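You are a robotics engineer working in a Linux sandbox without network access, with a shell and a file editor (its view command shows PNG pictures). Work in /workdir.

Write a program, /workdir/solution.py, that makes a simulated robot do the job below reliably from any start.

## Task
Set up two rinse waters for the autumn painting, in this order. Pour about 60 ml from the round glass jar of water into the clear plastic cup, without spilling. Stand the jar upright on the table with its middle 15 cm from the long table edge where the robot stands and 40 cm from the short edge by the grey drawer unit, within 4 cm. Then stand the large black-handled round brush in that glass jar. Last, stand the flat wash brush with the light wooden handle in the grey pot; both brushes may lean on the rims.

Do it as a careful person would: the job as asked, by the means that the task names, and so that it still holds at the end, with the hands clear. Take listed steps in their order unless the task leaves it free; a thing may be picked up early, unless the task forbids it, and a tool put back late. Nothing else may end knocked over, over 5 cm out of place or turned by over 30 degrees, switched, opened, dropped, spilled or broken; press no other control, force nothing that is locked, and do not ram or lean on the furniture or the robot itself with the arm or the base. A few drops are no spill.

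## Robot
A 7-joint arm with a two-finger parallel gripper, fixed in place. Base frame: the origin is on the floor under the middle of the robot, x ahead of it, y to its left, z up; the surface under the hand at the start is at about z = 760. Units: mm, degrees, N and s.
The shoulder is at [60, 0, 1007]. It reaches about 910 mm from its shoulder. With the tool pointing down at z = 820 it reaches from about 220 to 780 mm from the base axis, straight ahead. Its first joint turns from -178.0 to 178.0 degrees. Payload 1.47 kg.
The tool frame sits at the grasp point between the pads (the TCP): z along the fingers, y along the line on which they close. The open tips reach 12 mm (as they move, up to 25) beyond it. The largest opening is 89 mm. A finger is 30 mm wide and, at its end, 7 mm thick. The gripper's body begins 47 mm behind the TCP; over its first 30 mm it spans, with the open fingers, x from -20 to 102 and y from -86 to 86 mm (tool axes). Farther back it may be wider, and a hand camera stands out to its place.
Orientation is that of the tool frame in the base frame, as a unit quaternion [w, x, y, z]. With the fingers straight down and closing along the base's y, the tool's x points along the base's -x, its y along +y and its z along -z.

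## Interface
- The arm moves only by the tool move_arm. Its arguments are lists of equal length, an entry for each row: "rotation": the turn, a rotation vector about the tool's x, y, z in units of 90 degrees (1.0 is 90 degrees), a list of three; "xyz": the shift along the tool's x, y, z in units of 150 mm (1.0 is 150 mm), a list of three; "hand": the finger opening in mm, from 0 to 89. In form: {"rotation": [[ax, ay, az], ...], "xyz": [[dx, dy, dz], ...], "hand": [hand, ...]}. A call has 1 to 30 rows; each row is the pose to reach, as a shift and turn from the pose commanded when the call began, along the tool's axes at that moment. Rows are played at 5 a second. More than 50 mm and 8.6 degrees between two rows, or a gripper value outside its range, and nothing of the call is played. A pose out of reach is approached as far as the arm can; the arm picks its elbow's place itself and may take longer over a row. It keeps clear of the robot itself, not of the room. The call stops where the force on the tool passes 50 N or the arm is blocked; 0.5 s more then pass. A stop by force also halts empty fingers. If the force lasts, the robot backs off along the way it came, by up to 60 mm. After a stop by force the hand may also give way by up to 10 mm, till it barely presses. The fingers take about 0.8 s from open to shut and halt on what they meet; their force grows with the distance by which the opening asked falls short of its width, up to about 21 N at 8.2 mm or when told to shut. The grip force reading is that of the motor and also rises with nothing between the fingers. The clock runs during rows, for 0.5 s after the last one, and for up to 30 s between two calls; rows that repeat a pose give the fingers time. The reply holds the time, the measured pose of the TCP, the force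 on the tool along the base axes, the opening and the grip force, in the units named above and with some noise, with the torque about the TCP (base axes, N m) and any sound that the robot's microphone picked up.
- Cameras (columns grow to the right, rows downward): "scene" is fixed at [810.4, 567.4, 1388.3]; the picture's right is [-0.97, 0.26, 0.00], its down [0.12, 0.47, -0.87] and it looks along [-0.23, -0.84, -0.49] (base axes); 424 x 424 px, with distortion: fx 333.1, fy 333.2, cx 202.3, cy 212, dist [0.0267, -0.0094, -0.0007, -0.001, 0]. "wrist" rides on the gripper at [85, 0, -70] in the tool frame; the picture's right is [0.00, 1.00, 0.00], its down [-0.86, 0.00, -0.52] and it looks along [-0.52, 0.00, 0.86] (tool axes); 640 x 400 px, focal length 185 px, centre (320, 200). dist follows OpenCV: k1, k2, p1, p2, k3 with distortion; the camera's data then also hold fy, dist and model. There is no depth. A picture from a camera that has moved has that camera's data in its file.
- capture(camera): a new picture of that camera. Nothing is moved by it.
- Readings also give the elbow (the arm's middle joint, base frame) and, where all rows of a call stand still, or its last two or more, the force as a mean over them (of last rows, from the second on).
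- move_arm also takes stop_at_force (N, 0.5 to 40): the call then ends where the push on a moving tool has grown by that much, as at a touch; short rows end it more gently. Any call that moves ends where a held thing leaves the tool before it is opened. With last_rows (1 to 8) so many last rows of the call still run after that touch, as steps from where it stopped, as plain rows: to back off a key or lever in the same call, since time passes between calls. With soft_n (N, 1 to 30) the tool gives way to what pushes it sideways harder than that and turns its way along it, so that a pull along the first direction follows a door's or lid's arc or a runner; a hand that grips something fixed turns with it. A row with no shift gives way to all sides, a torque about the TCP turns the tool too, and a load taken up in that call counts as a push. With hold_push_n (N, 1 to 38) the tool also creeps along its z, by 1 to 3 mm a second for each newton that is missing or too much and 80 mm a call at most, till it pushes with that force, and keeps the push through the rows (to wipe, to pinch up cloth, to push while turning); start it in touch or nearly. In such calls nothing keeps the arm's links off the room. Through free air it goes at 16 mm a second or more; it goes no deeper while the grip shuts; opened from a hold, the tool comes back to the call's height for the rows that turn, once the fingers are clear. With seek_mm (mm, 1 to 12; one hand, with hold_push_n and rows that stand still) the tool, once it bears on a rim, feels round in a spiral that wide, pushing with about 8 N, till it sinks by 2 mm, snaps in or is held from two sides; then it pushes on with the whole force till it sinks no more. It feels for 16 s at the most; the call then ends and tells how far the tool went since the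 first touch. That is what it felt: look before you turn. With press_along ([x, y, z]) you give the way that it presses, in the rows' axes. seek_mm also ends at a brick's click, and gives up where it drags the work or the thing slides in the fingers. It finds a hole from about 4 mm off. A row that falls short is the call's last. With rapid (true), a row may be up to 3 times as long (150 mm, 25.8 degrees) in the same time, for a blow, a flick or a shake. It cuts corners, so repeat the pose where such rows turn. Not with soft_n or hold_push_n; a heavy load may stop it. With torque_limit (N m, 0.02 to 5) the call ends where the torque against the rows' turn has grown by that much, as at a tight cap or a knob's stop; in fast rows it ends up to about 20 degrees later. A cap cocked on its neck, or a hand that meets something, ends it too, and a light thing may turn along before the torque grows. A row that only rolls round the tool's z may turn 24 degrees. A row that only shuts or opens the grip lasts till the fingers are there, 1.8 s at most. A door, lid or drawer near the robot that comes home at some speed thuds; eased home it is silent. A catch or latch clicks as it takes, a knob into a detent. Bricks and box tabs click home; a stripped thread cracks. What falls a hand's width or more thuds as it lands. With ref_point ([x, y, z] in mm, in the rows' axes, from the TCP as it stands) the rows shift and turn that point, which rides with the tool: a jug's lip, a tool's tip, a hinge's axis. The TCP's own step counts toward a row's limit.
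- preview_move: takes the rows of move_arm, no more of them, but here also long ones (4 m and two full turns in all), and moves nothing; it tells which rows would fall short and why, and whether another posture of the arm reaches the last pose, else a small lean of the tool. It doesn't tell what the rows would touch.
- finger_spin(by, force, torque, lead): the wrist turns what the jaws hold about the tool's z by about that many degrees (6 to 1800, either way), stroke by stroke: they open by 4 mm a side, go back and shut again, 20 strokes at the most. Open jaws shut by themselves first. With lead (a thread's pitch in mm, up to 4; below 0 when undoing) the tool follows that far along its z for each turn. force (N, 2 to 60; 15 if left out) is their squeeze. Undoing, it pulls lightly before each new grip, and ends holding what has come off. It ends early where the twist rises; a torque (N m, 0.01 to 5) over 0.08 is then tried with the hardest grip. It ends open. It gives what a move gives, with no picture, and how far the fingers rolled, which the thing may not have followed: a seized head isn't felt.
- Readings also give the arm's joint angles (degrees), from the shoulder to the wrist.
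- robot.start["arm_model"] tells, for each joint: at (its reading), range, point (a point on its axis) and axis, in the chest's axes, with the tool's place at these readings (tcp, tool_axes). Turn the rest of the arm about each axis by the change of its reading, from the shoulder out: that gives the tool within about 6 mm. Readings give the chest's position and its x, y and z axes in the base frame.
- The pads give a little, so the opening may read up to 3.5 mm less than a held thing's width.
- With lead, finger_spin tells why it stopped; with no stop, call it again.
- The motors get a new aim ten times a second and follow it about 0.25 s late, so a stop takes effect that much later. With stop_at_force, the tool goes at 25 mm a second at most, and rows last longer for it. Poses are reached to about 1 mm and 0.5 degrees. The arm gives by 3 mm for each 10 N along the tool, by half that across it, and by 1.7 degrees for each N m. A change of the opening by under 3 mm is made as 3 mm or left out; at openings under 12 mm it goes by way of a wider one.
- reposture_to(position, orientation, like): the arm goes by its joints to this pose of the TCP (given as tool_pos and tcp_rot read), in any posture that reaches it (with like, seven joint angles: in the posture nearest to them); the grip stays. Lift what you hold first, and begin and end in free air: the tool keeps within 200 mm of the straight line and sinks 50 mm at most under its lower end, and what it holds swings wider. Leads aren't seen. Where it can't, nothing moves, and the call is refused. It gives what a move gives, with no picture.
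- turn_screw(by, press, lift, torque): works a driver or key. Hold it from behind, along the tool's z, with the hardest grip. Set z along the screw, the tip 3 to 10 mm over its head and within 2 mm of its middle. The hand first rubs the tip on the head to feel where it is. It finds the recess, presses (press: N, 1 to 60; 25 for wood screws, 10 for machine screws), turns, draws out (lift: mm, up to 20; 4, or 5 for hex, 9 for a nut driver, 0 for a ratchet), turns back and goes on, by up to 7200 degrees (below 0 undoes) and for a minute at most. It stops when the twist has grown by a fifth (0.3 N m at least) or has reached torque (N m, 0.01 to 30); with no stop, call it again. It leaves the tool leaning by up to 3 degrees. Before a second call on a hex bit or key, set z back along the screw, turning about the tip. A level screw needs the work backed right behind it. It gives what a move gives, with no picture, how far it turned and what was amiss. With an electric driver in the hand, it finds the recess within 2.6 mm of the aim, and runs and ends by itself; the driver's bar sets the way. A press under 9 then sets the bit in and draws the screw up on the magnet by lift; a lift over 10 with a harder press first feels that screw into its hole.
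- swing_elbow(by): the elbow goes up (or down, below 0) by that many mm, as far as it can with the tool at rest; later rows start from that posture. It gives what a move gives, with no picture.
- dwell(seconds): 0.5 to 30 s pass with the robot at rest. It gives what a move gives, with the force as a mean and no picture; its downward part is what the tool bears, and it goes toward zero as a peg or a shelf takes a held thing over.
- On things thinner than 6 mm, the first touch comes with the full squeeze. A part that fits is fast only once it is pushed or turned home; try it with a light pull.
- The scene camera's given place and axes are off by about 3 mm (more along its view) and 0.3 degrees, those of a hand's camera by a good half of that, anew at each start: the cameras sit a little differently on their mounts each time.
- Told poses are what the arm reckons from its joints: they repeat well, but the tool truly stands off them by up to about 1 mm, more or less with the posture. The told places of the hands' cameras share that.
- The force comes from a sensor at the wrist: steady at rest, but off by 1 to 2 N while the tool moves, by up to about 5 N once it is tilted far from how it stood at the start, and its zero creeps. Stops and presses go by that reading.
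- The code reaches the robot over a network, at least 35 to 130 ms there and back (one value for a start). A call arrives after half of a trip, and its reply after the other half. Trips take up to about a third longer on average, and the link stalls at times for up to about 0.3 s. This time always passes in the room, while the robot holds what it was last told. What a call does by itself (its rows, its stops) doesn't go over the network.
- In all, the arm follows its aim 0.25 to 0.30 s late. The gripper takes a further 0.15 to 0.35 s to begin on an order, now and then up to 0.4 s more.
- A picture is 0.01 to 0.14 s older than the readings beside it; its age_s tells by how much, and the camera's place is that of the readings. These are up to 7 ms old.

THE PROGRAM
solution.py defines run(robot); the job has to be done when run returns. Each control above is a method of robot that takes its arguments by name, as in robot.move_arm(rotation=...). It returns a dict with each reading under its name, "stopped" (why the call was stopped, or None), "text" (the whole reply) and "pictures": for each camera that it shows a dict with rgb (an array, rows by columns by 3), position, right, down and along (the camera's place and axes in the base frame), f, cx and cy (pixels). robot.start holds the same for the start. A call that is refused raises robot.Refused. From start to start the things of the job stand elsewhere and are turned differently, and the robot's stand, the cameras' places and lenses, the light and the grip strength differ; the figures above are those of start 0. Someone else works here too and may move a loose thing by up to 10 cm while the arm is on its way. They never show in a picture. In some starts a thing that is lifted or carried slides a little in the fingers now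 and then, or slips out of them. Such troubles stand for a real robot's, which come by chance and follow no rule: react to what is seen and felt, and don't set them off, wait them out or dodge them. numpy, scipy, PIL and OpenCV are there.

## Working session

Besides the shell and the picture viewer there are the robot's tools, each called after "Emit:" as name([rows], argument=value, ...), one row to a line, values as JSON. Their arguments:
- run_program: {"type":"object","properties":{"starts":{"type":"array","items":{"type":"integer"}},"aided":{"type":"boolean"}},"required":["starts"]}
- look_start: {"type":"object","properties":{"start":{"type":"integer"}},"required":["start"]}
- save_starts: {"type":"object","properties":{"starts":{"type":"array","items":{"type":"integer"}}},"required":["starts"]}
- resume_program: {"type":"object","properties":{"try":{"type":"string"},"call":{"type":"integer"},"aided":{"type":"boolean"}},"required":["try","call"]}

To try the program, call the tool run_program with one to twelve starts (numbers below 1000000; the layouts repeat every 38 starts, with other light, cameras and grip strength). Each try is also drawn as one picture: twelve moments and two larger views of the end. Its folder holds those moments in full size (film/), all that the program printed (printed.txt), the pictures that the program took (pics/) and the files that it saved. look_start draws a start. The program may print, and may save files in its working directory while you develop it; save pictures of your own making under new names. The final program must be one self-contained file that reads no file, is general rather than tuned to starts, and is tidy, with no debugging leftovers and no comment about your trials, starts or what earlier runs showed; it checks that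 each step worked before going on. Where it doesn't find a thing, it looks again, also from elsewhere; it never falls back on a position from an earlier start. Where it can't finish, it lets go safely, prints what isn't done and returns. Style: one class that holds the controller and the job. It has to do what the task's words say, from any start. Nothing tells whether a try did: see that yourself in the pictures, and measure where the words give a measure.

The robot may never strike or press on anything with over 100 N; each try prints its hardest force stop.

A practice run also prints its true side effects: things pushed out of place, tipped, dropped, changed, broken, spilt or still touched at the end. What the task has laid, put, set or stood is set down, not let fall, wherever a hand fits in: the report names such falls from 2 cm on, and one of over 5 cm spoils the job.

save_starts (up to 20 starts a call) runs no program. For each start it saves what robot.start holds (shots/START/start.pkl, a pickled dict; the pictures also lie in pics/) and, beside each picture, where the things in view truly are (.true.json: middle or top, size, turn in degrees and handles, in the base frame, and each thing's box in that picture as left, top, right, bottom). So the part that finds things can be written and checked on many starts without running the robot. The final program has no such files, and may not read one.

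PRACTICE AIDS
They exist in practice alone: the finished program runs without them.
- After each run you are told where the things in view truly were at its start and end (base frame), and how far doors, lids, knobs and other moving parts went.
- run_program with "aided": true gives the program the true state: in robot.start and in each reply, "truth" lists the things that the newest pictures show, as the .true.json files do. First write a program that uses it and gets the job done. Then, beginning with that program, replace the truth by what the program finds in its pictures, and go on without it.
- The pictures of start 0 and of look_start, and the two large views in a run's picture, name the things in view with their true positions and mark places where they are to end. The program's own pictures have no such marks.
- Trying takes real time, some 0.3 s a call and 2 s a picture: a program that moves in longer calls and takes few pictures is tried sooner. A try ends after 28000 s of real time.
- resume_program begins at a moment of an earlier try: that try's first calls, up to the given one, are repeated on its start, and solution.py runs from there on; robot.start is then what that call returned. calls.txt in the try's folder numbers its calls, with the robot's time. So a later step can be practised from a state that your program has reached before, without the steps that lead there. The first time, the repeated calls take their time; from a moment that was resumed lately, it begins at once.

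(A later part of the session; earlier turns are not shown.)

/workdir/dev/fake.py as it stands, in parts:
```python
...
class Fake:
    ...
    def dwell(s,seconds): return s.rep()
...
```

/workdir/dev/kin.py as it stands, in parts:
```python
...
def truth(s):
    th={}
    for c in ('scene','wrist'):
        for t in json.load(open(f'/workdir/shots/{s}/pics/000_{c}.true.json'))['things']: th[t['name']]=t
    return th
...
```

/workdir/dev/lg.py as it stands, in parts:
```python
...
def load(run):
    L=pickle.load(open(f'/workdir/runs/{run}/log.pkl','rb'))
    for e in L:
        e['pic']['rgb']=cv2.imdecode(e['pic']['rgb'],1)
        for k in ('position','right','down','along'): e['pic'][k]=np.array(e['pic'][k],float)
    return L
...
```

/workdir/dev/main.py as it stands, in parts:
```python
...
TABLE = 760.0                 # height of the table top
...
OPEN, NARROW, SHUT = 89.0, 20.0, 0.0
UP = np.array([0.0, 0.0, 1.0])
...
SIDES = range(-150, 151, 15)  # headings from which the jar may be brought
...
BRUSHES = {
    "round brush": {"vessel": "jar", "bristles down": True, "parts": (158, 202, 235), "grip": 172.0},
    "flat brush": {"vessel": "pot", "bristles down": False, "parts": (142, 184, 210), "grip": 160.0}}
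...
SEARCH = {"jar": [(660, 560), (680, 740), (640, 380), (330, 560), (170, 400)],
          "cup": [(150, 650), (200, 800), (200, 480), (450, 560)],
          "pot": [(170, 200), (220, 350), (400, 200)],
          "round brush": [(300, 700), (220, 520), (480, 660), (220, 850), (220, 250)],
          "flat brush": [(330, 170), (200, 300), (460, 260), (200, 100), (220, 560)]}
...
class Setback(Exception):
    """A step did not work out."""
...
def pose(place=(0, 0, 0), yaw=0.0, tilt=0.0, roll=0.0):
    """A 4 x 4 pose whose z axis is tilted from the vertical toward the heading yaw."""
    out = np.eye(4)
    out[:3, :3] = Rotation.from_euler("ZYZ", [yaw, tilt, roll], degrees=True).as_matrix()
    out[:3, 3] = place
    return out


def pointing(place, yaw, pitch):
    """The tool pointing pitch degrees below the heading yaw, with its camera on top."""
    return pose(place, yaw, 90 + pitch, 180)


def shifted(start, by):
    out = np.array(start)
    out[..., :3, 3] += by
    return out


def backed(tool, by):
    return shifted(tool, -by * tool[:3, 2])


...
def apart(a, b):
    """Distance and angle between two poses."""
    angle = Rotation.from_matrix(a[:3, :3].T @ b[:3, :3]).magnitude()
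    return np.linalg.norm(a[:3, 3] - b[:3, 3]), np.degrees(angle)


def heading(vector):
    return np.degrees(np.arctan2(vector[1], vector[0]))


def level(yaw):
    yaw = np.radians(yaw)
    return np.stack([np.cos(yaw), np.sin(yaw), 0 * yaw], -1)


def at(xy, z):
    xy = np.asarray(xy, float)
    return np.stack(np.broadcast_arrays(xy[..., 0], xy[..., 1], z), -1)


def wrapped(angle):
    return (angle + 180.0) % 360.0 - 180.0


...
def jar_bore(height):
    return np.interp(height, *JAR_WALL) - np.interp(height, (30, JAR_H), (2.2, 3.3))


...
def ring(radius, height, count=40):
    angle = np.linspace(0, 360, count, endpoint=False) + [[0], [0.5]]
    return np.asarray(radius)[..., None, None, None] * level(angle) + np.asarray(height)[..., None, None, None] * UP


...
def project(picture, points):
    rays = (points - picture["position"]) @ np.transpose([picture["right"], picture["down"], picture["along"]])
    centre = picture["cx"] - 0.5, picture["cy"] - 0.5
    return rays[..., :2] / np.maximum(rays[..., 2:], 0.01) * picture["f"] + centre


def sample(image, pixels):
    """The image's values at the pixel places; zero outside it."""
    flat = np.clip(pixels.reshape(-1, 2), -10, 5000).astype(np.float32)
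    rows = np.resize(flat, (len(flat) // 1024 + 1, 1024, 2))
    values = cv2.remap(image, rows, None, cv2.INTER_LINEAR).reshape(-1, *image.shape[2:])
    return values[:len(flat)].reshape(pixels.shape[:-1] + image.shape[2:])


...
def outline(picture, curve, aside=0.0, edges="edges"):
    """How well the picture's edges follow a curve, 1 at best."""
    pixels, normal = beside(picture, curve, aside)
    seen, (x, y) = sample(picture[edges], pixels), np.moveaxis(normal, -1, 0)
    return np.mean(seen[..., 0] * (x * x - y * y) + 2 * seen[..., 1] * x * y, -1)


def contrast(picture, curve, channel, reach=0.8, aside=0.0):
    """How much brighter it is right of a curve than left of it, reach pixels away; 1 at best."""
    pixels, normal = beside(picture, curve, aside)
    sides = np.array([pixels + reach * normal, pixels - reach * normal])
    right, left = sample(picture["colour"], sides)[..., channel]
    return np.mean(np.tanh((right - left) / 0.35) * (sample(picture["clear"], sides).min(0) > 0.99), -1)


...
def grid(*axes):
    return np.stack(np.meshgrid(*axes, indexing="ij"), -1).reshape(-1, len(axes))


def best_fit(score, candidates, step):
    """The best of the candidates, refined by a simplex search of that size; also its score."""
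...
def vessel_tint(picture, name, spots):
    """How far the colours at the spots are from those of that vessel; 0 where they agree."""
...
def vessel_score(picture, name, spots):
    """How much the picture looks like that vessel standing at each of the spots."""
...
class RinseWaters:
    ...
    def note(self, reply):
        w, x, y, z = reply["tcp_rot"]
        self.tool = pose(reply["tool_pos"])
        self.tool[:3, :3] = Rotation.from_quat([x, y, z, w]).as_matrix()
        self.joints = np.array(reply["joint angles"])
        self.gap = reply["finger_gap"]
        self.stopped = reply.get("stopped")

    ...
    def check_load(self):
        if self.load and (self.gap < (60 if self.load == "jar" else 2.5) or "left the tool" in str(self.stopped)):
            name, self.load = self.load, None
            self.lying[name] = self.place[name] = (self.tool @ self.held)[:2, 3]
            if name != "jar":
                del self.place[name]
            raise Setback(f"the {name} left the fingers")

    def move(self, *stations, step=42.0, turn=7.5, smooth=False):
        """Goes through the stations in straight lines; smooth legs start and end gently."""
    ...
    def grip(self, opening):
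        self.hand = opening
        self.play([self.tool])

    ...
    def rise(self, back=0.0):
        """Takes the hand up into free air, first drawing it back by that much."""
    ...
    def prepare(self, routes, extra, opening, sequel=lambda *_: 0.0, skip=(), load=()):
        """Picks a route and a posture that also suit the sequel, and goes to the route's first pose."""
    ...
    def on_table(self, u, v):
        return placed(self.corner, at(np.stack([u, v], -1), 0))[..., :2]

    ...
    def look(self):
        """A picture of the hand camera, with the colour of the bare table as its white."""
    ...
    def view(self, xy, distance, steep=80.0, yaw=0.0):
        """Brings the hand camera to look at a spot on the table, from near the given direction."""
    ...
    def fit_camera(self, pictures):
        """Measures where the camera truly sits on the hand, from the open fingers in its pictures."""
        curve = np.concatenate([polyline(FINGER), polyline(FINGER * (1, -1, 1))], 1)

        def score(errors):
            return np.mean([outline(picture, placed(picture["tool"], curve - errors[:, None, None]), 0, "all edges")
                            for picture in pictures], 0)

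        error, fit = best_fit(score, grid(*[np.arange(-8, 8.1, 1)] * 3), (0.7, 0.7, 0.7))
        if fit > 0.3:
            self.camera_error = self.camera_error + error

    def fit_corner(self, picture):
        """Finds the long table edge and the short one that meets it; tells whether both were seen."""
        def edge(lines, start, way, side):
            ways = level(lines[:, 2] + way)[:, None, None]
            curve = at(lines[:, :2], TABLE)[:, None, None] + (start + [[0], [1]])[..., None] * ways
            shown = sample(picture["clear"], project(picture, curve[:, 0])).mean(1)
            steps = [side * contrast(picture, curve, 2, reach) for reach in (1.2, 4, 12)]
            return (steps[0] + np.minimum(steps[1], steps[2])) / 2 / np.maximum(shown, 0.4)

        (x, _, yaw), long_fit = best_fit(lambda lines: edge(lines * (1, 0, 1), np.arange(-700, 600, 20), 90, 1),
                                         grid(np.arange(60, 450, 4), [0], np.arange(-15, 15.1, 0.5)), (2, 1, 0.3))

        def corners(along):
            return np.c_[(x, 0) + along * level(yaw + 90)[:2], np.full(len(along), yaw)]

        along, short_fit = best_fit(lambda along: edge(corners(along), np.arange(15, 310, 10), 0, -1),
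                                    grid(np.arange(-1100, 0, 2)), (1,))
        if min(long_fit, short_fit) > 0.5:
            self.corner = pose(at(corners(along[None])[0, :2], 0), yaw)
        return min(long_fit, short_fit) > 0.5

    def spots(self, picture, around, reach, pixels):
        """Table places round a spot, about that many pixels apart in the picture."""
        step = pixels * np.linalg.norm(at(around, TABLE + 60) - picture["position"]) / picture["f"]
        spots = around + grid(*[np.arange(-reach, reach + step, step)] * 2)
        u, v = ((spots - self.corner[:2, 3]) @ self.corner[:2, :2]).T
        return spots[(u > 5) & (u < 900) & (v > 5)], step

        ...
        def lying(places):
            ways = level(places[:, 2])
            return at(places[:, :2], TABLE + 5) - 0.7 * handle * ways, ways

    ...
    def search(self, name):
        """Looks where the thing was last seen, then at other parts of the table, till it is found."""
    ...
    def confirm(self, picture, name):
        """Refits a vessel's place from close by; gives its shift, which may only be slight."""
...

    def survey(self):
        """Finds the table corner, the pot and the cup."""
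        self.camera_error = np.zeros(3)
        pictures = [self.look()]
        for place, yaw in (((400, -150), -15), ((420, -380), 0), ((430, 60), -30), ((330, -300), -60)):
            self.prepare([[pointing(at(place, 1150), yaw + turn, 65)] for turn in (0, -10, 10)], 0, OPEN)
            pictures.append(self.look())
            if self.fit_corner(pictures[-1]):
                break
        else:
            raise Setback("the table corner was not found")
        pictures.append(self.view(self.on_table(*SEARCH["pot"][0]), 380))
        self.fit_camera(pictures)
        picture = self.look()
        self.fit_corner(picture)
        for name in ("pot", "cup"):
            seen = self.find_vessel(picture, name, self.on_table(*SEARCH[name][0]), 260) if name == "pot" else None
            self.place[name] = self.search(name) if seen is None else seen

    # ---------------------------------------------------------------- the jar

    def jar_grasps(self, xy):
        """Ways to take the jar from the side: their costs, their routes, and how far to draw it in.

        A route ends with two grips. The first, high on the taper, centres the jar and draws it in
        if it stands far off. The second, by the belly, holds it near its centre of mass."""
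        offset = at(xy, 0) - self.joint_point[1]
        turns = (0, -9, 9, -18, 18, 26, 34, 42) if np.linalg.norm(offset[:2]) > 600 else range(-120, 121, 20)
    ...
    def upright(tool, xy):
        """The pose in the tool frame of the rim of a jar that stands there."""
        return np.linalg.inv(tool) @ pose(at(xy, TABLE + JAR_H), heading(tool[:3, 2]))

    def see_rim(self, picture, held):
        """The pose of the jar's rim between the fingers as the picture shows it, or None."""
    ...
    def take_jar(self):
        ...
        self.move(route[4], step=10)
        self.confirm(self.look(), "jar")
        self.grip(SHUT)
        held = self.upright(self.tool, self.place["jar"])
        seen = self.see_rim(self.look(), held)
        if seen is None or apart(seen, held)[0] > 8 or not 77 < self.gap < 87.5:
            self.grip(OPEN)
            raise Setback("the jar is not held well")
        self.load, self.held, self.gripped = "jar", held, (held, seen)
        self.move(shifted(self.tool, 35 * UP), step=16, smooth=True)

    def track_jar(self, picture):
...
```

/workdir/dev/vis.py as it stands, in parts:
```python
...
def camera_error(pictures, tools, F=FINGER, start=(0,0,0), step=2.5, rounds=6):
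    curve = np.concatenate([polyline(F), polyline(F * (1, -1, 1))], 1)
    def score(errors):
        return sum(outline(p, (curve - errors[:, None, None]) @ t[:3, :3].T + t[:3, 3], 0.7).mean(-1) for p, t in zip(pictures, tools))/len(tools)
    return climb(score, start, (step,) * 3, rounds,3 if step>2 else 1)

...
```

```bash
        self.move(*way, step=34, turn=6, smooth=True)
        return SIDES[index]

    def park_tail(self, held, xy, yaw):
        down = pose(at(xy, TABLE + JAR_H), yaw) @ np.linalg.inv(held)
        away = shifted(backed(down, 70), 25 * UP)
        return [shifted(down, (CARRY - TABLE - JAR_H) * UP), down, away, shifted(away, 110 * UP)]

    def park_tails(self, held, xy):
        return [self.park_tail(held, xy, yaw) for yaw in SIDES]

    def room_at(self, spots):
        """Free room between a jar at each of the spots and the other vessels."""
        return np.min([np.linalg.norm(spots - self.place[name], axis=1) - BULK[name][0] - 44
                       for name in ("cup", "pot")], 0)

    def set_jar_down(self, xy):
        """Stands the jar there, lets go and draws the hand back."""
        yaw = self.carry(self.park_tails(self.held, xy))
        self.track_jar(self.look())
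        _, down, away, clear = self.park_tail(self.held, xy, yaw)
        self.move(shifted(down, 14 * UP), step=34, turn=6, smooth=True)
        if not self.feel(shifted(down, -12 * UP), 2.0) or self.tool[2, 3] > down[2, 3] + 12:
            raise Setback("the jar did not come to stand on the table")
        self.place["jar"] = xy
        self.release(OPEN)
        self.move(away, step=20)
        self.move(clear)

    def set_jar_aside(self):
        """Stands the jar on a free part of the table, away from its final place."""
        spots = self.on_table(*grid((110, 150, 190), np.arange(250, 800, 30)).T)
        off_goal = np.linalg.norm(spots - self.on_table(*PARK), axis=1)
        merit = np.minimum(self.room_at(spots), 110) - off_goal / 20 - UNFIT * (off_goal < 70)
        self.set_jar_down(spots[np.argmax(merit + self.random.uniform(0, 10 * self.tries, len(spots)))])

    def park_jar(self):
        """Stands the jar at its place, as far from a crowding vessel as the tolerance lets it."""
        goal = self.on_table(*PARK)
        if self.load != "jar":
            if np.linalg.norm(self.search("jar") - goal) < 28:
                return
            self.take_jar()
        offsets = np.r_[[[0, 0]], 20 * level(np.arange(0, 360, 30))[:, :2]]
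        self.set_jar_down(goal + offsets[np.argmax(np.minimum(self.room_at(goal + offsets), 22))])
        self.confirm(self.look(), "jar")

    # ---------------------------------------------------------------- pouring

    def pouring(self, held, yaw, tilt, back=0.0):
        """The tool's pose with the jar tilted and its lip over the cup."""
        jar, ahead = pose(yaw=yaw, tilt=tilt), LIP_AHEAD - back
        lip = at(self.place["cup"], TABLE + CUP_H + lip_height(tilt, ahead)) + ahead * level(yaw)
        return shifted(jar, lip - JAR_R * jar[:3, 0]) @ np.linalg.inv(held)

    def pour_tails(self, held):
        return [[shifted(self.pouring(held, yaw, 0), 25 * UP)]
                + [self.pouring(held, yaw, tilt) for tilt in (30, 58, 88)] for yaw in SIDES]

    def tilting(self, yaw, start, end, rate):
        count = int(np.ceil(abs(end - start) * 5 / rate))
        return [self.pouring(self.held, yaw, tilt) for tilt in np.linspace(start, end, count + 1)[1:]]

    def water_in_cup(self, picture):
        """How much water the cup holds, seen from above, or None where no water line shows."""
        def score(waters):
            rings = ring(cup_bore(waters[:, 0]), waters[:, 0], 72)
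            return contrast(picture, rings + at(waters[:, 1:] + self.place["cup"], TABLE)[:, None, None], 0)

        offsets = np.arange(-3, 3.1, 1)
        water, fit = best_fit(score, grid(np.arange(4, 70, 2), offsets, offsets), (1, 0.5, 0.5))
        return max(volume(cup_bore, 6.5, water[0]), 0.0) if fit > 0.17 else None

    def dosed(self):
        return self.in_cup > DOSE - 5

    def fill_cup(self):
        """Pours most of the dose, then tops it up as the water line in the cup demands."""
        if self.load != "jar":
            self.take_jar()
        parking = self.park_tails(self.held, self.on_table(*PARK))
        yaw = self.carry(self.pour_tails(self.held), lambda joints: self.plan_carry(joints, self.held, parking)[0])
        rest = min(50.0, tilt_that_keeps(self.in_jar) - 10)
        sound = self.track_jar(self.look())
        if sound:
            self.move(*[shifted(self.pouring(self.held, yaw, tilt, 8), (25 + tilt / 2) * UP)
                        for tilt in np.linspace(0, rest, 13)], turn=4.5)
            self.confirm(self.look(), "cup")
        end, poured = 0.0, False
        for _ in range(8):
            if not sound:
                self.right_jar()
                self.set_jar_aside()
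                raise Setback("the jar slid in the fingers")
            self.move(self.pouring(self.held, yaw, rest, 8), step=12, turn=3)
            picture = self.look()
            self.confirm(picture, "cup")
            seen = self.water_in_cup(picture)
            if seen is None and poured and end > tilt_that_keeps(self.in_jar - DOSE) + POUR_LAG + 6:
                raise Setback("no water is seen in the cup")
            self.in_jar -= (seen or 0.0) - self.in_cup
            self.in_cup = seen or 0.0
            if self.dosed():
                self.follow([self.pouring(self.held, yaw, rest, 4)] + self.tilting(yaw, rest, 0, 25))
                self.move(shifted(self.tool, 25 * UP), step=15)
                return
            sound = self.track_jar(picture)
            if sound:
                aim = DOSE if self.in_cup > 25 else FIRST_DOSE
                more = tilt_that_keeps(self.in_jar + self.in_cup - aim) - tilt_that_keeps(self.in_jar)
                end = min((end if poured else tilt_that_keeps(self.in_jar) + POUR_LAG) + more, 95.0)
                self.move(self.pouring(self.held, yaw, rest), step=6)
                self.follow(self.tilting(yaw, rest, end, 10) + [self.pouring(self.held, yaw, end)] * 6
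                            + self.tilting(yaw, end, rest, 35))
                poured = True
        raise Setback("the cup does not fill")

    def right_jar(self):
        """Takes the held jar up to the carrying height and turns it upright."""
        jar = self.tool @ self.held
        up = max(CARRY - jar[2, 3], 0) * UP
        straight = pose(jar[:3, 3] + up, heading(jar[:3, 1]) - 90) @ np.linalg.inv(self.held)
        self.move(shifted(self.tool, up / 2), straight, step=20, turn=4)

    # ---------------------------------------------------------------- the brushes

    def brush_grasps(self, name, tip, butt):
        """Ways to pick up a lying brush: costs, routes, and the brush's pose in the tool frame.

        A brush's frame sits at the end that goes down into the vessel, with z along the brush."""
        costs, routes, holds = [], [], []
        ends = (tip, butt) if BRUSHES[name]["bristles down"] else (butt, tip)
        for penalty, (low, high) in ((0, ends), (30, ends[::-1])):
            brush = pose(at(low, TABLE + 6), heading(high - low), 90)
            for lean, cant in grid((10, 3, 20), (0, -7, 7, -14, 14, -22, 22)):
                sin, cos = np.sin(np.radians(lean)), np.cos(np.radians(lean))
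                hold = pose((0, 0, BRUSHES[name]["grip"]), cant, 90 + lean)
                hold = backed(hold, (25 * cos + 15 * sin - 4.5) / cos + abs(cant) / 5)
                grasp = brush @ hold
                inward = -level(heading(grasp[:3, 3] - self.joint_point[1]))
                far = np.clip(np.linalg.norm(grasp[:2, 3]) - 600, 0, 140)
                costs.append(penalty + abs(lean - 10) / 2 + cant ** 2 / 16)
                routes.append([shifted(grasp, 270 * UP + far * inward),
                               shifted(backed(grasp, 60), 65 * UP + far / 5 * inward), backed(grasp, 30), grasp])
                holds.append(np.linalg.inv(hold))
        return np.array(costs), routes, holds

    def take_brush(self, name):
        """Finds the brush, feels for the table with the fingers on both sides of it, and lifts it."""
        ends = self.search(name)
        costs, routes, holds = self.brush_grasps(name, *ends)
        self.rise()
        self.grip(NARROW)
        best = self.prepare(routes, costs, NARROW)
        for k in (1, 2):
            self.move(routes[best][k])
            seen = self.find_brush(self.look(), name, ends.mean(0), 170)
            if seen is None or np.linalg.norm(seen - ends, axis=1).max() > 15:
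                raise Setback(f"the {name} is not where it was")
            ends = seen
            routes = self.brush_grasps(name, *ends)[1]
        grasp = routes[best][3]
        self.move(backed(grasp, 12), step=15)
        for opening in (15, SHUT):
            self.feel(backed(grasp, -9), 3.0)
            self.move(backed(self.tool, 0.8))
            if opening == SHUT and self.tool[2, 3] > grasp[2, 3] + 5:
                raise Setback(f"the fingers did not get down beside the {name}")
            self.grip(opening)
        if not 4 < self.gap < 14:
            raise Setback(f"the {name} is not in the fingers")
        self.load, self.held = name, np.linalg.inv(self.tool) @ grasp @ holds[best]
        self.way_back = routes[best]
        self.move(*routes[best][2::-1], step=30)

    def brush_balls(self):
        return [(*placed(self.held, (0, 0, along)), 7) for along in (0, 45, 90, 220)]

    def stand_route(self, vessel, yaw):
        """The way to put the held brush into the vessel so that it leans toward that heading."""
        floor, foot, lean = SEATS[vessel]
        middle = at(self.place[vessel], TABLE + floor)

        def brush(out, up, tilt):
            return pose(middle - out * level(yaw) + up * UP, yaw, tilt) @ np.linalg.inv(self.held)

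        seated = brush(foot, 0, lean)
        over = brush(-4, BULK[vessel][1] + 22 - middle[2], lean - 10)
        return [shifted(over, 45 * UP), over, brush(foot / 2, 40, lean - 8),
                shifted(seated, 9 * pose(yaw=yaw, tilt=lean)[:3, 2]), seated, shifted(backed(seated, 45), 15 * UP)]

    def brush_stands(self, name):
        """Whether the brush is seen leaning in its vessel, either end down."""
        vessel, length = BRUSHES[name]["vessel"], BRUSHES[name]["parts"][2]
        floor, foot, lean = SEATS[vessel]
        for yaw in (0, 60, -60):
            picture = self.view(self.place[vessel], 400, 85, yaw)
            self.confirm(picture, vessel)
            like = brush_colour(picture, name)

            def score(leans):
                sides = level(leans[:, 0])
                ways = sides * np.sin(np.radians(leans[:, 1:2])) + UP * np.cos(np.radians(leans[:, 1:2]))
                feet = (at(self.place[vessel], TABLE + floor - 4) - (foot + 5) * sides
                        + leans[:, 2:] * level(leans[:, 0] + 90))
                return np.maximum(brush_score(picture, like, name, feet, ways),
                                  brush_score(picture, like, name, feet + length * ways, -ways))

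            leans = grid(np.arange(0, 360, 2), lean + np.arange(-6, 13, 3), np.arange(-18, 19, 3))
            if best_fit(score, leans, (1, 1, 1))[1] > 0.5:
                return True
        return False

    def stand_brush(self, name):
        """Lowers the brush into its vessel till it rests on the floor by the rim, and lets go."""
        vessel = BRUSHES[name]["vessel"]
        if self.load != name:
            if self.tries and self.brush_stands(name):
                return
            self.take_brush(name)
        headings = range(-180, 180, 15)
        routes = [self.stand_route(vessel, yaw) for yaw in headings]
        yaw = headings[self.prepare(routes, 0, 30, load=self.brush_balls())]
        for k in (1, 2):
            self.confirm(self.look(), vessel)
            route = self.stand_route(vessel, yaw)
            self.move(route[k], step=20, turn=4)
        self.move(route[3], step=20, turn=4)
        self.feel(between(route[3], route[4], [1.8])[0], 1.2)
        self.release(32)
        self.move(route[5], step=15)
        if not self.brush_stands(name):
            raise Setback(f"the {name} is not seen standing in the {vessel}")

    def lay_brush_back(self):
        self.prepare([self.way_back], 0, NARROW, load=self.brush_balls())
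        self.move(*self.way_back[1:3], step=25)
        self.feel(backed(self.way_back[3], -9), 3.0)
        self.release(NARROW)

    # ---------------------------------------------------------------- the job

    def recover(self):
        """Gets the hand, and what it holds, back into free air."""
        if self.load == "jar":
            self.right_jar()
        elif self.load:
            self.rise()
        else:
            if self.hand == SHUT:
                self.grip(OPEN if self.gap > 40 else NARROW)
            self.rise(60)

    def attempt(self, *steps, tries=6):
        """Runs the steps, starting over after a setback; tells whether they worked."""
        for self.tries in range(tries):
            try:
                if self.tries:
                    self.recover()
                for step in steps:
                    step()
                return True
            except (Setback, self.robot.Refused) as setback:
                print("Setback:", setback)
        return False

    def let_go(self):
        if self.load == "jar":
            self.set_jar_aside()
        elif self.load:
            self.lay_brush_back()

    def run(self):
        steps = [("find the table, the cup and the pot", self.survey),
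                 ("pour about 60 ml into the cup", self.fill_cup),
                 ("stand the jar at its place", self.park_jar),
                 ("stand the round brush in the jar", lambda: self.stand_brush("round brush")),
                 ("stand the flat brush in the pot", lambda: self.stand_brush("flat brush"))]
        while steps and self.attempt(steps[0][1]):
            steps.pop(0)
        if steps:
            self.attempt(self.recover, self.let_go, self.recover, tries=3)
            print("Not done:", "; ".join(text for text, _ in steps))
        else:
            print(f"Done, with about {self.in_cup:.0f} ml in the cup.")


def run(robot):
    RinseWaters(robot).run()
E
python3 -c "import main"; wc -l main.py
```

```text
1188 main.py
```

```bash
cd /workdir/dev; python3 - <<'E'
s=open('main.py').read()
def rep(a,b):
    global s
    assert s.count(a)==1,(s.count(a),a); s=s.replace(a,b)
rep('''            self.lying[name] = self.place[name] = (self.tool @ self.held)[:2, 3]
            if name != "jar":
                del self.place[name]
''','''            (self.lying if name in BRUSHES else self.place)[name] = self.tool[:2, 3]
''')
a=s.index('    def survey(self):'); b=s.index('    # ---------------------------------------------------------------- the jar')
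s=s[:a]+'''    def survey(self):
        """Finds the table corner, the pot and the cup."""
        pictures = [self.look()]
        for place, yaw in (((400, -150), -15), ((420, -380), 0), ((430, 60), -30), ((330, -300), -60)):
            self.prepare([[pointing(at(place, 1150), yaw + turn, 65)] for turn in (0, -10, 10)], 0, OPEN)
            pictures.append(self.look())
            if self.fit_corner(pictures[-1]):
                break
        else:
            raise Setback("the table corner was not found")
        areas = {name: self.on_table(*SEARCH[name][0]) for name in ("pot", "cup")}
        views = {name: self.view(xy, 380) for name, xy in areas.items()}
        self.fit_camera([*pictures, *views.values()])
        self.fit_corner(pictures[-1])
        for name, xy in areas.items():
            seen = self.find_vessel(views[name], name, xy, 260)
            self.place[name] = self.search(name) if seen is None else seen

'''+s[b:]
rep('''            self.camera_error = self.camera_error + error
''','''            self.camera_error = self.camera_error + error
            for picture in pictures:
                picture["position"] += picture["tool"][:3, :3] @ error
''')
rep('''        for self.tries in range(tries):
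            try:
                if self.tries:
''','''        for number in range(tries):
            self.tries = number
            try:
                if number:
''')
rep('''        self.load, self.held, self.gripped = "jar", held, (held, seen)
''','''        self.load, self.held, self.gripped = "jar", held, (held, seen)
        del self.place["jar"]
''')
open('main.py','w').write(s)
E
cat > aided.py <<'E'
import numpy as np, pickle, os, sys, time, traceback
import main
from main import *
np.set_printoptions(precision=1,suppress=True,linewidth=170)
NAMES={'jar':'glass water jar','cup':'clear plastic cup','pot':'grey brush pot','round brush':'large round brush','flat brush':'flat wash brush'}
class Spy:
    def __init__(s,robot):
        s._r=robot; s.start=robot.start; s.Refused=robot.Refused; s.truth={}; s.log=[]; s.eat(robot.start); s.owner=None; s.n=0; s.t=0; s.reply=robot.start; s.calls=[]
    def eat(s,r):
        for t in r.get('truth') or []: s.truth[t['name']]=t
    def __getattr__(s,name):
        def f(**kw):
            r=getattr(s._r,name)(**kw); s.eat(r); s.n+=1
            o=s.owner
            fr=sys._getframe(1); tag=[]
            while fr and len(tag)<7:
                if fr.f_code.co_filename.endswith('main.py'): tag.append(fr.f_code.co_name)
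                fr=fr.f_back
            if name=='capture':
                pic=r['pictures'].get(kw['camera'])
                if pic: s.log.append(dict(n=s.n,cam=kw['camera'],tag=tag,pic=pic,tool=o.tool.copy(),gap=o.gap,hand=o.hand,reply={k:v for k,v in s.reply.items() if k not in('pictures','truth')},truth={k:dict(s.truth[v]) for k,v in NAMES.items() if v in s.truth},all=dict(s.truth),fresh=[t['name'] for t in r.get('truth') or []],table=s.truth.get('painting table front'),
                    state=dict(camera_error=o.camera_error,corner=o.corner,place=dict(o.place),load=o.load,held=o.held,gripped=o.gripped)))
            else:
                s.reply=r; s.t=r['t']; s.calls.append((s.n,tag,{k:v for k,v in r.items() if k not in('pictures','truth')}))
                if r.get('stopped') and 'as much as was asked' not in r['stopped']: print('  !! call',s.n,tag[:4],r['stopped'])
            if r.get('sound'): print('  sound',s.n,r['sound'])
            return r
        return f
FITS=[]
_bf=main.best_fit
def bf(*a):
    r=_bf(*a); FITS.append(r[1]); return r
main.best_fit=bf
class Watched(RinseWaters):
    """the real program; prints how its findings compare with the truth"""
    def say(s,*a): print(*[round(float(x),1) if isinstance(x,(float,np.floating)) else x for x in a],end='; ',flush=True)
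    def true(s,name): return s.robot.truth.get(NAMES[name])
    def fit_corner(s,p):
        ok=super().fit_corner(p); T=s.robot.truth.get('painting table front')
        if not ok: s.say('NO corner',np.round(FITS[-2:],2).tolist())
        elif T and s.camera_error.any(): s.say('corner',s.corner[:2,3]-(T['top'][0]-135,T['top'][1]-885),'%.1f'%heading(s.corner[:3,0]),'%.2f %.2f'%tuple(FITS[-2:]))
        return ok
    def fit_camera(s,p): super().fit_camera(p); s.say('cam',s.camera_error,'%.2f'%FITS[-1])
    def find_vessel(s,p,name,around,reach):
        r=super().find_vessel(p,name,around,reach); t=s.true(name)
        e=None if r is None else np.linalg.norm(r-t['centre'][:2]) if t else -1
        if r is None or e>4 or FITS[-1]<.42 or reach>200: s.say(name,'#%d'%(len(s.robot.log)-1),e,'%.2f'%FITS[-1])
        return r
    def find_brush(s,p,name,around,reach):
        r=super().find_brush(p,name,around,reach); t=s.true(name)
        if r is not None and t:
            d=r.mean(0)-t['centre'][:2]; w=level(t['yaw'])[:2]
            s.say(name[:5],'#%d'%(len(s.robot.log)-1),np.array([d@w,d@w[::-1]*(1) if 0 else d[1]*w[0]-d[0]*w[1],wrapped(heading(r[0]-r[1])-t['yaw'])]),'%.2f'%FITS[-2])
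        else: s.say(name[:5],'#%d'%(len(s.robot.log)-1),r is not None,'%.2f'%FITS[-2])
        return r
    def water_in_jar(s,p,xy): r=super().water_in_jar(p,xy); s.say('\nin jar',r,'%.2f'%FITS[-1],'pitch %.0f'%np.degrees(np.arcsin(-s.tool[2,2]))); return r
    def water_in_cup(s,p): r=super().water_in_cup(p); s.say('IN CUP',r,'%.2f'%FITS[-1]); return r
    def track_jar(s,p):
        r=super().track_jar(p); t=s.true('jar'); J=s.tool@s.held; d=apart(s.held,s.gripped[0])
        if d[0]>0 or not r or FITS[-1]<.45: s.say('track',r,'%.1f/%.1f'%d,'tilt %.0f/%s'%(np.degrees(np.arccos(min(J[2,2],1))),t and t['tilt']),'g%.1f'%s.gap,'%.2f'%FITS[-1])
        return r
    def brush_stands(s,name): r=super().brush_stands(name); s.say('stands',r,'%.2f'%FITS[-1],'\n'); return r
    def attempt(s,*a,**k):
        r=super().attempt(*a,**k); s.say('[n%d t%.0f]'%(s.robot.n,s.robot.t)); return r
class Dump(Watched):
    """the whole job, then empties the cup on the table"""
    brushes=True
    def stand_brush(s,name):
        if s.brushes: super().stand_brush(name)
    def run(s):
        super().run(); s.tries=0; xy=s.place['cup']; routes=[]
        for yaw in SIDES:
            g=pointing(at(xy,TABLE+72)-4*level(yaw),yaw,25); up=shifted(g,60*UP)
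            routes.append([shifted(backed(g,150),160*UP),shifted(backed(g,110),40*UP),backed(g,60),g,up,up@pose(tilt=-60),shifted(up@pose(tilt=-115),40*UP)])
        s.rise(); s.grip(OPEN); r=routes[s.prepare(routes,0,OPEN,skip=['cup'])]
        s.move(*r[1:4],step=25); s.grip(SHUT); s.move(*r[4:],step=25); s.note(s.robot.dwell(seconds=2))
class PourDump(Dump):
    brushes=False
class Survey(Watched):
    def run(s):
        s.survey(); s.search('jar')
        p=s.view(s.place['jar'],200,55,heading(s.place['jar'])); s.confirm(p,'jar'); s.water_in_jar(p,s.place['jar'])
        for b in BRUSHES: s.search(b)
def run(robot,cls=Watched):
    spy=Spy(robot); job=cls(spy); spy.owner=job
    try: job.run()
    except Exception: traceback.print_exc(file=sys.stdout)
    finally:
        if spy.log:
            import cv2
            for e in spy.log: e['pic']=dict(e['pic'],rgb=cv2.imencode('.png',e['pic']['rgb'])[1])
            pickle.dump(spy.log,open('log.pkl','wb')); pickle.dump(spy.calls,open('calls.pkl','wb'))
    return job
E
cat > replay.py <<'E'
from aided import *
import lg,kin
class Stub:
    Refused=KeyError
    def __init__(s): s.start=kin.load(0); s.truth={}; s.log=[]
    def capture(s,camera): return {'pictures':{'wrist':s.e['pic']}}
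def job(cls=Watched): return cls(Stub())
def at_entry(j,L,i,state=True):
    e=L[i]; j.robot.e=e; j.robot.truth=e['all']; j.robot.log=[0]*(i+1); j.tool=e['tool']; j.gap=e['gap']
    if state and 'state' in e:
        for k,v in e['state'].items(): setattr(j,k,v if k!='place' else dict(v))
    return j.look()
E
cat > t.py <<'E'
from replay import *
for run in ['010_start%s'%k for k in '2 0 30 34 10 21'.split()]+['009_start%d'%k for k in (0,1,2,7)]:
    L=lg.load(run); j=job(); print('\n',run); t=time.time()
    P=[at_entry(j,L,0)]; j.fit_corner(P[0]); P+=[at_entry(j,L,i) for i in (1,2)]; j.fit_camera(P); j.fit_corner(P[0])
    for i,n in ((1,'pot'),(2,'cup'),(3,'jar')): j.place[n]=j.find_vessel(at_entry(j,L,i),n,j.on_table(*SEARCH[n][0]),260)
    for i in (5,6,7): p=at_entry(j,L,i); j.confirm(p,'jar')
    j.water_in_jar(p,j.place['jar'])
    if run[:3]=='010':
        held=j.upright(L[8]['tool'],L[8]['truth']['jar']['centre'][:2]); p=at_entry(j,L,9); j.load,j.held,j.gripped='jar',held,(held,j.see_rim(p,held))
        for i in (10,11,12,13,14,15):
            p=at_entry(j,L,i); j.track_jar(p)
            if 10<i<15:
                try: j.confirm(p,'cup'); j.water_in_cup(p)
                except Setback as e: print(e)
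    else:
        for i,e in enumerate(L):
            if 'take_brush' in e['tag'] and e['cam']=='wrist' and e['gap']>15 and i<33:
                n=min(BRUSHES,key=lambda n:np.linalg.norm(e['truth'][n]['centre'][:2]-e['tool'][:2,3])+1000*(e['truth'][n]['centre'][2]>790))
                j.find_brush(at_entry(j,L,i),n,j.on_table(*SEARCH[n][0]),260)
    print('%.1fs'%(time.time()-t))
E
python3 t.py
```

```text
 010_start2
cam [-0.4 -0.2 -0.8] 0.64; corner [ 1.  -1.6] 0.1 0.69 0.97; pot #1 1.3 0.66; cup #2 1.6 0.45; jar #3 0.9 0.54; 
in jar 147.7 0.62 pitch 28; cup #11 1.9 0.40; IN CUP None 0.05; IN CUP None 0.10; cup #13 2.4 0.40; IN CUP 69.1 0.36; IN CUP 69.7 0.39; 5.7s

 010_start0
cam [ 2.6  0.4 -1.1] 0.56; corner [ 2.6 -0.7] 0.2 0.88 0.60; pot #1 0.9 0.67; cup #2 1.4 0.46; jar #3 463.7 0.43; jar #5 None 0.00; jar #5 None 0.01; Traceback (most recent call last):
  File "/workdir/dev/t.py", line 6, in <module>
    for i in (5,6,7): p=at_entry(j,L,i); j.confirm(p,'jar')
                                         ~~~~~~~~~^^^^^^^^^
  File "/workdir/dev/main.py", line 716, in confirm
    raise Setback(f"the {name} is not where it was")
main.Setback: the jar is not where it was
```

```bash
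cd /workdir/dev; cat > t.py <<'E'
from replay import *
np.set_printoptions(precision=2)
def feats(p,xy):
    feet=at(xy,TABLE); rim=feet+ring(33.7,94.6); lv=np.arange(16.,62,2); W=feet+ring(jar_bore(lv),lv,40)
    px=project(p,feet+ring(28,24,24)[0]); tones=sample(p['colour'],px)-p['white']; light=tones.mean(-1)
    hue=np.hypot(tones[...,2]-tones[...,0]-.045,2*(tones[...,1]-light))
    return np.array([outline(p,rim,1.95),outline(p,rim,-1.95),outline(p,W).max(),contrast(p,rim,1,1,1.95),-contrast(p,rim,1,1,-1.95),contrast(p,W,0).max(),np.minimum(hue,.3).mean(),np.median(hue),np.median(tones[:,2]-tones[:,0]),np.median(light)])
T=[];F=[]
for run in ['010_start%s'%k for k in '2 0 30 34 10 21'.split()]+['009_start%d'%k for k in (1,7)]:
    L=lg.load(run); j=job(RinseWaters)
    P=[at_entry(j,L,0)]; j.fit_corner(P[0]); P+=[at_entry(j,L,i) for i in (1,2)]; j.fit_camera(P); j.fit_corner(P[0])
    for i in (0,2,3,4,5,16):
        p=at_entry(j,L,i); c=np.array(L[i]['truth']['jar']['centre'][:2])
        if sample(p['clear'],project(p,at(c,TABLE)+ring(40,96)[0])).mean()>.9:
            r,v=best_fit(lambda q:vessel_score(p,'jar',q),c+grid(*[np.arange(-4,5,2)]*2),(1,1)); T.append((v,*feats(p,r)))
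        S,st=j.spots(p,j.on_table(500,500),450,1.8) if i<5 else j.spots(p,c,130,1.8)
        S=S[np.linalg.norm(S-c,axis=1)>20]; S=S[sample(p['clear'],project(p,at(S,TABLE+50)))>.5]; S=S[np.argsort(vessel_tint(p,'jar',S))[:12000]]
        r,v=best_fit(lambda q:vessel_score(p,'jar',q),S,(1,1))
        if v>.25 and np.linalg.norm(r-c)>15: F.append((v,*feats(p,r),*(r-j.corner[:2,3])))
T=np.array(T);F=np.array(F); print(np.percentile(T,(0,10,50,100),axis=0)); print(F)
E
python3 t.py
```

```text
Traceback (most recent call last):
  File "/workdir/dev/t.py", line 16, in <module>
    S,st=j.spots(p,j.on_table(500,500),450,1.8) if i<5 else j.spots(p,c,130,1.8)
                   ~~~~~~~~~~^^^^^^^^^
  File "/workdir/dev/main.py", line 559, in on_table
    return placed(self.corner, at(np.stack([u, v], -1), 0))[..., :2]
           ~~~~~~^^^^^^^^^^^^^^^^^^^^^^^^^^^^^^^^^^^^^^^^^^
  File "/workdir/dev/main.py", line 100, in placed
    return np.asarray(points) @ frame[:3, :3].T + frame[:3, 3]
                                ~~~~~^^^^^^^^
TypeError: 'NoneType' object is not subscriptable
```

```bash
cd /workdir/dev; cat > t2.py <<'E'
from replay import *
ims=[]
for run in ['010_start%s'%k for k in '2 0 30 34 10 21'.split()]+['009_start%d'%k for k in (1,7)]:
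    L=lg.load(run); j=job(); p=at_entry(j,L,0); ok=j.fit_corner(p); print(run,ok,np.round(FITS[-2:],2),np.array(L[0]['table']['top'][:2])-(135,885))
    if not ok or len(ims)<1: ims.append(p['rgb'][...,::-1])
cv2.imwrite('../m.png',np.hstack(ims[-2:]))
E
python3 t2.py
```

```text
010_start2 True [0.7 1. ] [ 240. -705.]
010_start0 True [0.9 0.6] [ 190. -805.]
NO corner [0.78, 0.36]; 010_start30 False [0.8 0.4] [ 190. -605.]
010_start34 True [0.6 0.8] [ 190. -305.]
010_start10 True [0.9 0.7] [ 190. -705.]
NO corner [0.88, 0.4]; 010_start21 False [0.9 0.4] [ 190. -705.]Traceback (most recent call last):
  File "/workdir/dev/t2.py", line 4, in <module>
    L=lg.load(run); j=job(); p=at_entry(j,L,0); ok=j.fit_corner(p); print(run,ok,np.round(FITS[-2:],2),np.array(L[0]['table']['top'][:2])-(135,885))
                               ~~~~~~~~^^^^^^^
  File "/workdir/dev/replay.py", line 9, in at_entry
    e=L[i]; j.robot.e=e; j.robot.truth=e['all']; j.robot.log=[0]*(i+1); j.tool=e['tool']; j.gap=e['gap']
                                       ~^^^^^^^
KeyError: 'all'
```

View /workdir/m.png

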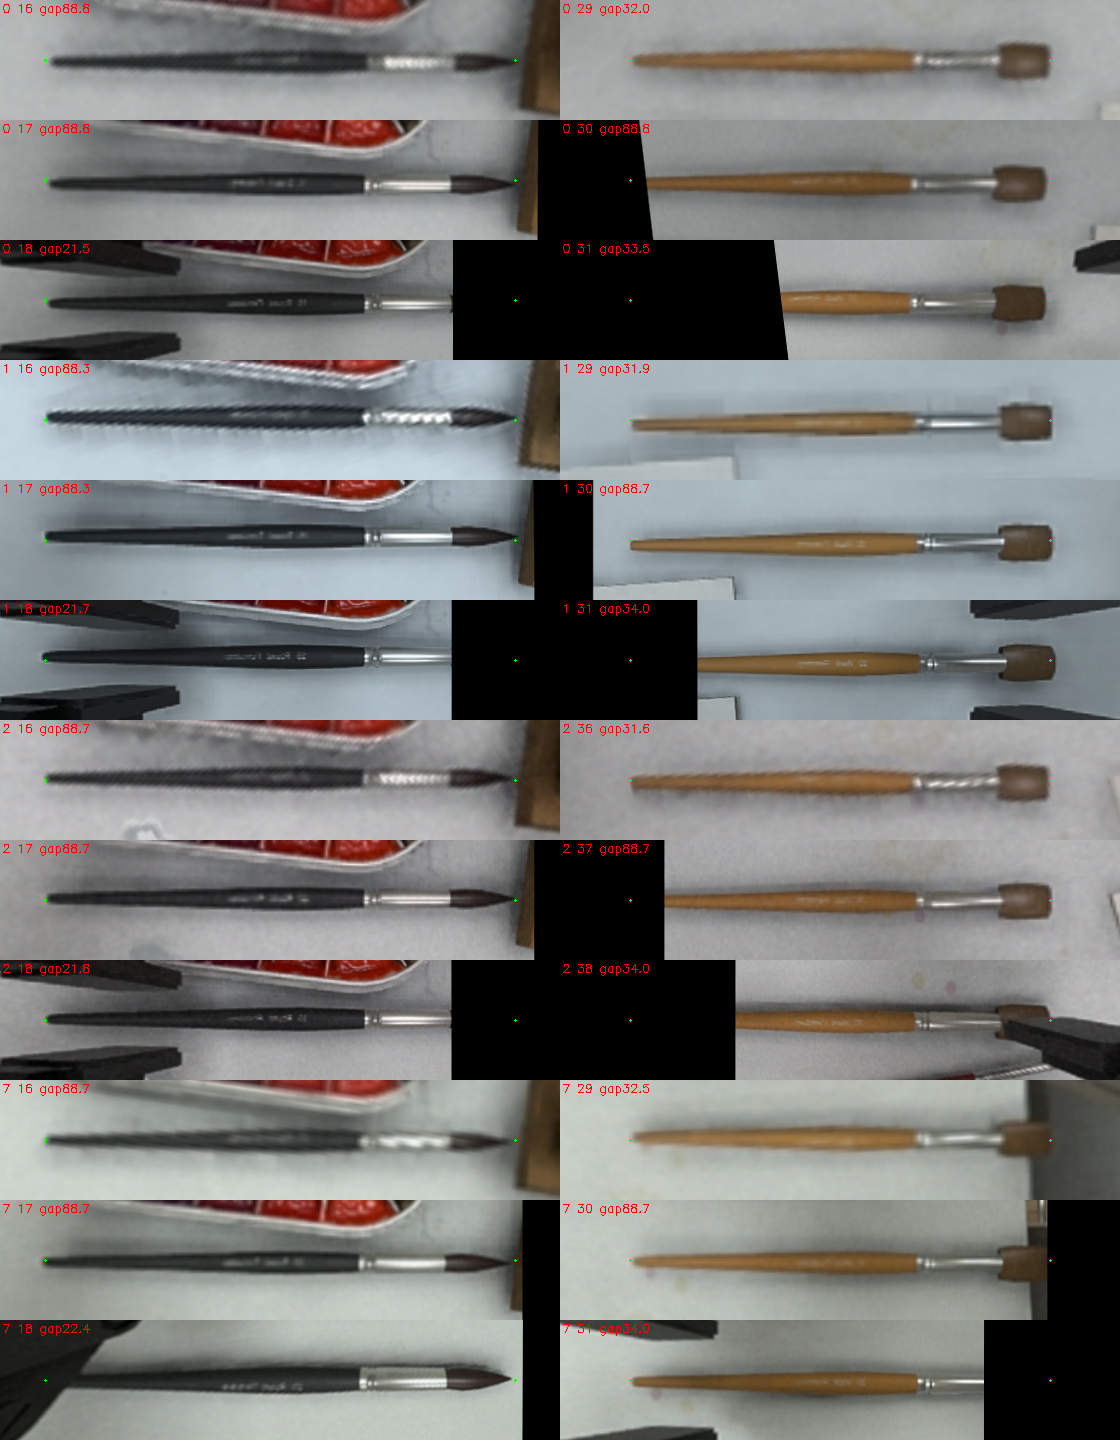

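```bash
cd /workdir/dev; sed -i "s/j.robot.truth=e\['all'\]/j.robot.truth=e.get('all') or {**{NAMES[k]:v for k,v in e['truth'].items()},'painting table front':e['table']}/" replay.py; python3 t2.py | tail -2
```

```text
009_start1 True [0.7 1. ] [ 190. -655.]
009_start7 True [0.6 0.9] [ 240. -455.]
```

View /workdir/m.png

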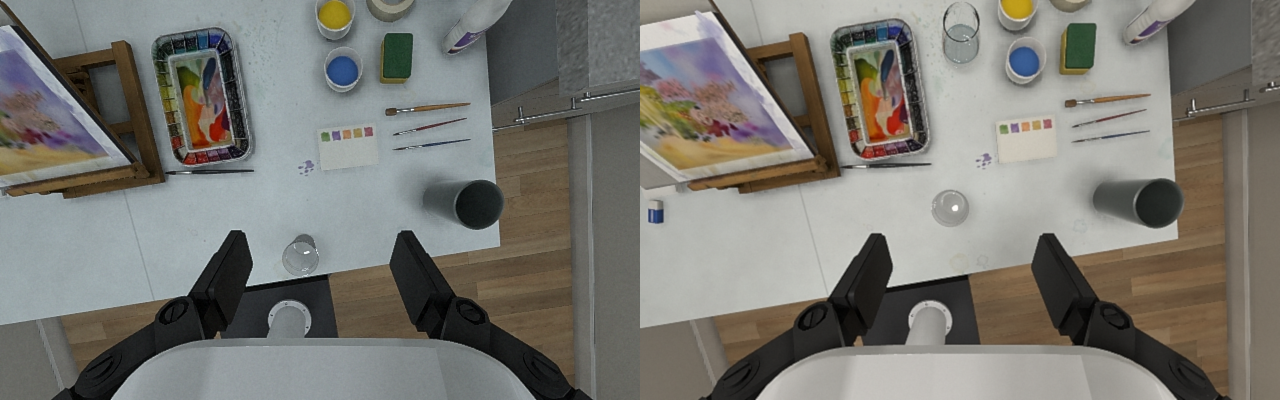

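```bash
cd /workdir/dev; python3 - <<'E'
s=open('main.py').read()
def rep(a,b):
    global s
    assert s.count(a)==1,(s.count(a),a); s=s.replace(a,b)
rep("np.arange(15, 310, 10), 0, -1)","np.arange(15, 520, 12), 0, -1)")
rep("""        if min(long_fit, short_fit) > 0.5:
            self.corner = pose(at(corners(along[None])[0, :2], 0), yaw)
        return min(long_fit, short_fit) > 0.5
""","""        found = min(long_fit, short_fit) > 0.4
        if found:
            self.corner = pose(at(corners(along[None])[0, :2], 0), yaw)
        return found
""")
open('main.py','w').write(s)
E
python3 t2.py; python3 t.py
```

```text
010_start2 True [0.7 1. ] [ 240. -705.]
010_start0 True [0.9 0.7] [ 190. -805.]
010_start30 True [0.8 0.6] [ 190. -605.]
010_start34 True [0.6 0.9] [ 190. -305.]
010_start10 True [0.9 0.8] [ 190. -705.]
010_start21 True [0.9 0.6] [ 190. -705.]
009_start1 True [0.7 1. ] [ 190. -655.]
009_start7 True [0.6 0.9] [ 240. -455.]
[[ 0.26  0.35  0.33  0.33 -0.01 -0.05  0.04  0.02  0.02  0.02 -0.3 ]
 [ 0.43  0.4   0.35  0.41  0.47  0.51  0.37  0.02  0.02  0.03 -0.27]
 [ 0.47  0.5   0.41  0.48  0.62  0.61  0.43  0.02  0.02  0.04 -0.22]
 [ 0.56  0.66  0.56  0.53  0.95  0.92  0.54  0.03  0.03  0.05  0.01]]
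[[  0.37   0.43   0.21   0.39   0.28  -0.15   0.3    0.13   0.06  -0.    -0.32 466.43 380.61]
 [  0.34   0.53   0.17   0.24   0.24  -0.18   0.18   0.06   0.05  -0.01  -0.27 451.56 383.87]
 [  0.4    0.35   0.33   0.32   0.23  -0.26   0.33   0.16   0.11   0.01  -0.55 489.89 384.28]
 [  0.39   0.4    0.38   0.38   0.17  -0.14   0.08   0.11   0.05  -0.01  -0.3  575.95 380.74]
 [  0.26   0.16   0.51   0.16  -0.24  -0.17   0.15   0.11   0.06  -0.01  -0.38 471.97 395.37]
 [  0.39   0.5    0.26   0.35   0.43  -0.24   0.26   0.11   0.06  -0.    -0.27 468.91 390.1 ]
 [  0.35   0.54   0.2    0.24   0.21  -0.15   0.15   0.06   0.05  -0.    -0.22 442.83 387.92]
 [  0.43   0.44   0.45   0.41   0.24  -0.16   0.02   0.14   0.06  -0.01  -0.31 596.89 384.38]
 [  0.31   0.49   0.26   0.13   0.35  -0.12   0.05   0.04   0.05  -0.01  -0.08 717.06 784.33]
 [  0.26   0.25   0.06   0.32   0.12   0.02   0.3    0.09   0.06  -0.01  -0.59 181.41 534.35]
 [  0.45   0.39   0.17   0.35   0.29   0.02   0.06   0.13   0.06  -0.02  -0.31 582.24 366.7 ]
 [  0.34   0.54   0.17   0.23   0.2   -0.18   0.15   0.06   0.06  -0.01  -0.23 450.6  375.09]
 [  0.43   0.49   0.37   0.4    0.29  -0.1    0.04   0.14   0.05  -0.01  -0.29 603.5  384.28]
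 [  0.28   0.06   0.03   0.72  -0.06   0.06   0.65   0.17   0.16  -0.12  -0.72 666.01 214.28]
 [  0.38   0.55   0.29   0.24   0.38  -0.09   0.08   0.1    0.05  -0.01  -0.32 580.56 333.97]
 [  0.29   0.31   0.23   0.3    0.04   0.02   0.06   0.05   0.05  -0.    -0.29  54.94 525.03]
 [  0.4    0.44   0.34   0.38   0.26  -0.09   0.03   0.14   0.05  -0.    -0.25 602.43 385.13]
 [  0.28   0.53   0.19   0.03   0.5    0.06   0.06   0.04   0.04   0.01  -0.12 717.02 397.86]
 [  0.41   0.5    0.27   0.42   0.41  -0.21   0.36   0.13   0.05   0.    -0.32 471.05 381.52]
 [  0.36   0.55   0.2    0.26   0.2   -0.13   0.15   0.06   0.05  -0.01  -0.24 444.35 390.3 ]
 [  0.44   0.47   0.43   0.42   0.18  -0.12   0.04   0.14   0.05  -0.01  -0.28 596.79 383.97]
 [  0.4    0.57   0.27   0.31   0.12  -0.05   0.08   0.1    0.05  -0.    -0.19 610.45 402.52]
 [  0.41   0.49   0.31   0.39   0.45  -0.27   0.35   0.14   0.06  -0.    -0.31 471.89 380.11]
 [  0.35   0.53   0.2    0.25   0.21  -0.12   0.16   0.06   0.05  -0.01  -0.26 445.89 388.9 ]
 [  0.45   0.47   0.44   0.42   0.14  -0.13   0.03   0.14   0.05  -0.01  -0.26 598.32 385.63]
 [  0.45   0.47   0.49   0.39   0.23  -0.22   0.05   0.12   0.05  -0.    -0.27 584.97 381.18]
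 [  0.28   0.2    0.57   0.19  -0.26  -0.26   0.11   0.05   0.05  -0.    -0.27 577.26 393.69]
 [  0.39   0.52   0.27   0.32   0.56  -0.31   0.29   0.15   0.06  -0.    -0.34 473.43 375.88]
 [  0.38   0.46   0.21   0.39   0.11  -0.02   0.1    0.06   0.05  -0.01  -0.21  83.26 613.83]
 [  0.45   0.54   0.39   0.4    0.27  -0.1    0.04   0.14   0.05  -0.01  -0.26 600.66 386.68]
 [  0.44   0.51   0.39   0.4    0.25  -0.13   0.04   0.13   0.05  -0.    -0.28 592.12 384.36]
 [  0.31   0.17   0.61   0.23  -0.24  -0.14   0.04   0.08   0.05  -0.    -0.2  586.65 399.39]
 [  0.3    0.1    0.06   0.46   0.1   -0.05   0.16   0.05   0.05  -0.01  -0.27 123.12 314.18]
 [  0.36   0.37   0.45   0.33   0.26  -0.48   0.22   0.14   0.07  -0.    -0.33 459.26 357.5 ]
 [  0.39   0.41   0.32   0.41   0.12   0.01   0.13   0.05   0.05  -0.01  -0.2   82.33 657.71]
 [  0.43   0.41   0.48   0.42   0.2   -0.16   0.03   0.14   0.06  -0.01  -0.25 597.36 390.2 ]
 [  0.46   0.47   0.5    0.4    0.26  -0.18   0.02   0.14   0.06  -0.01  -0.3  581.31 373.43]]
```

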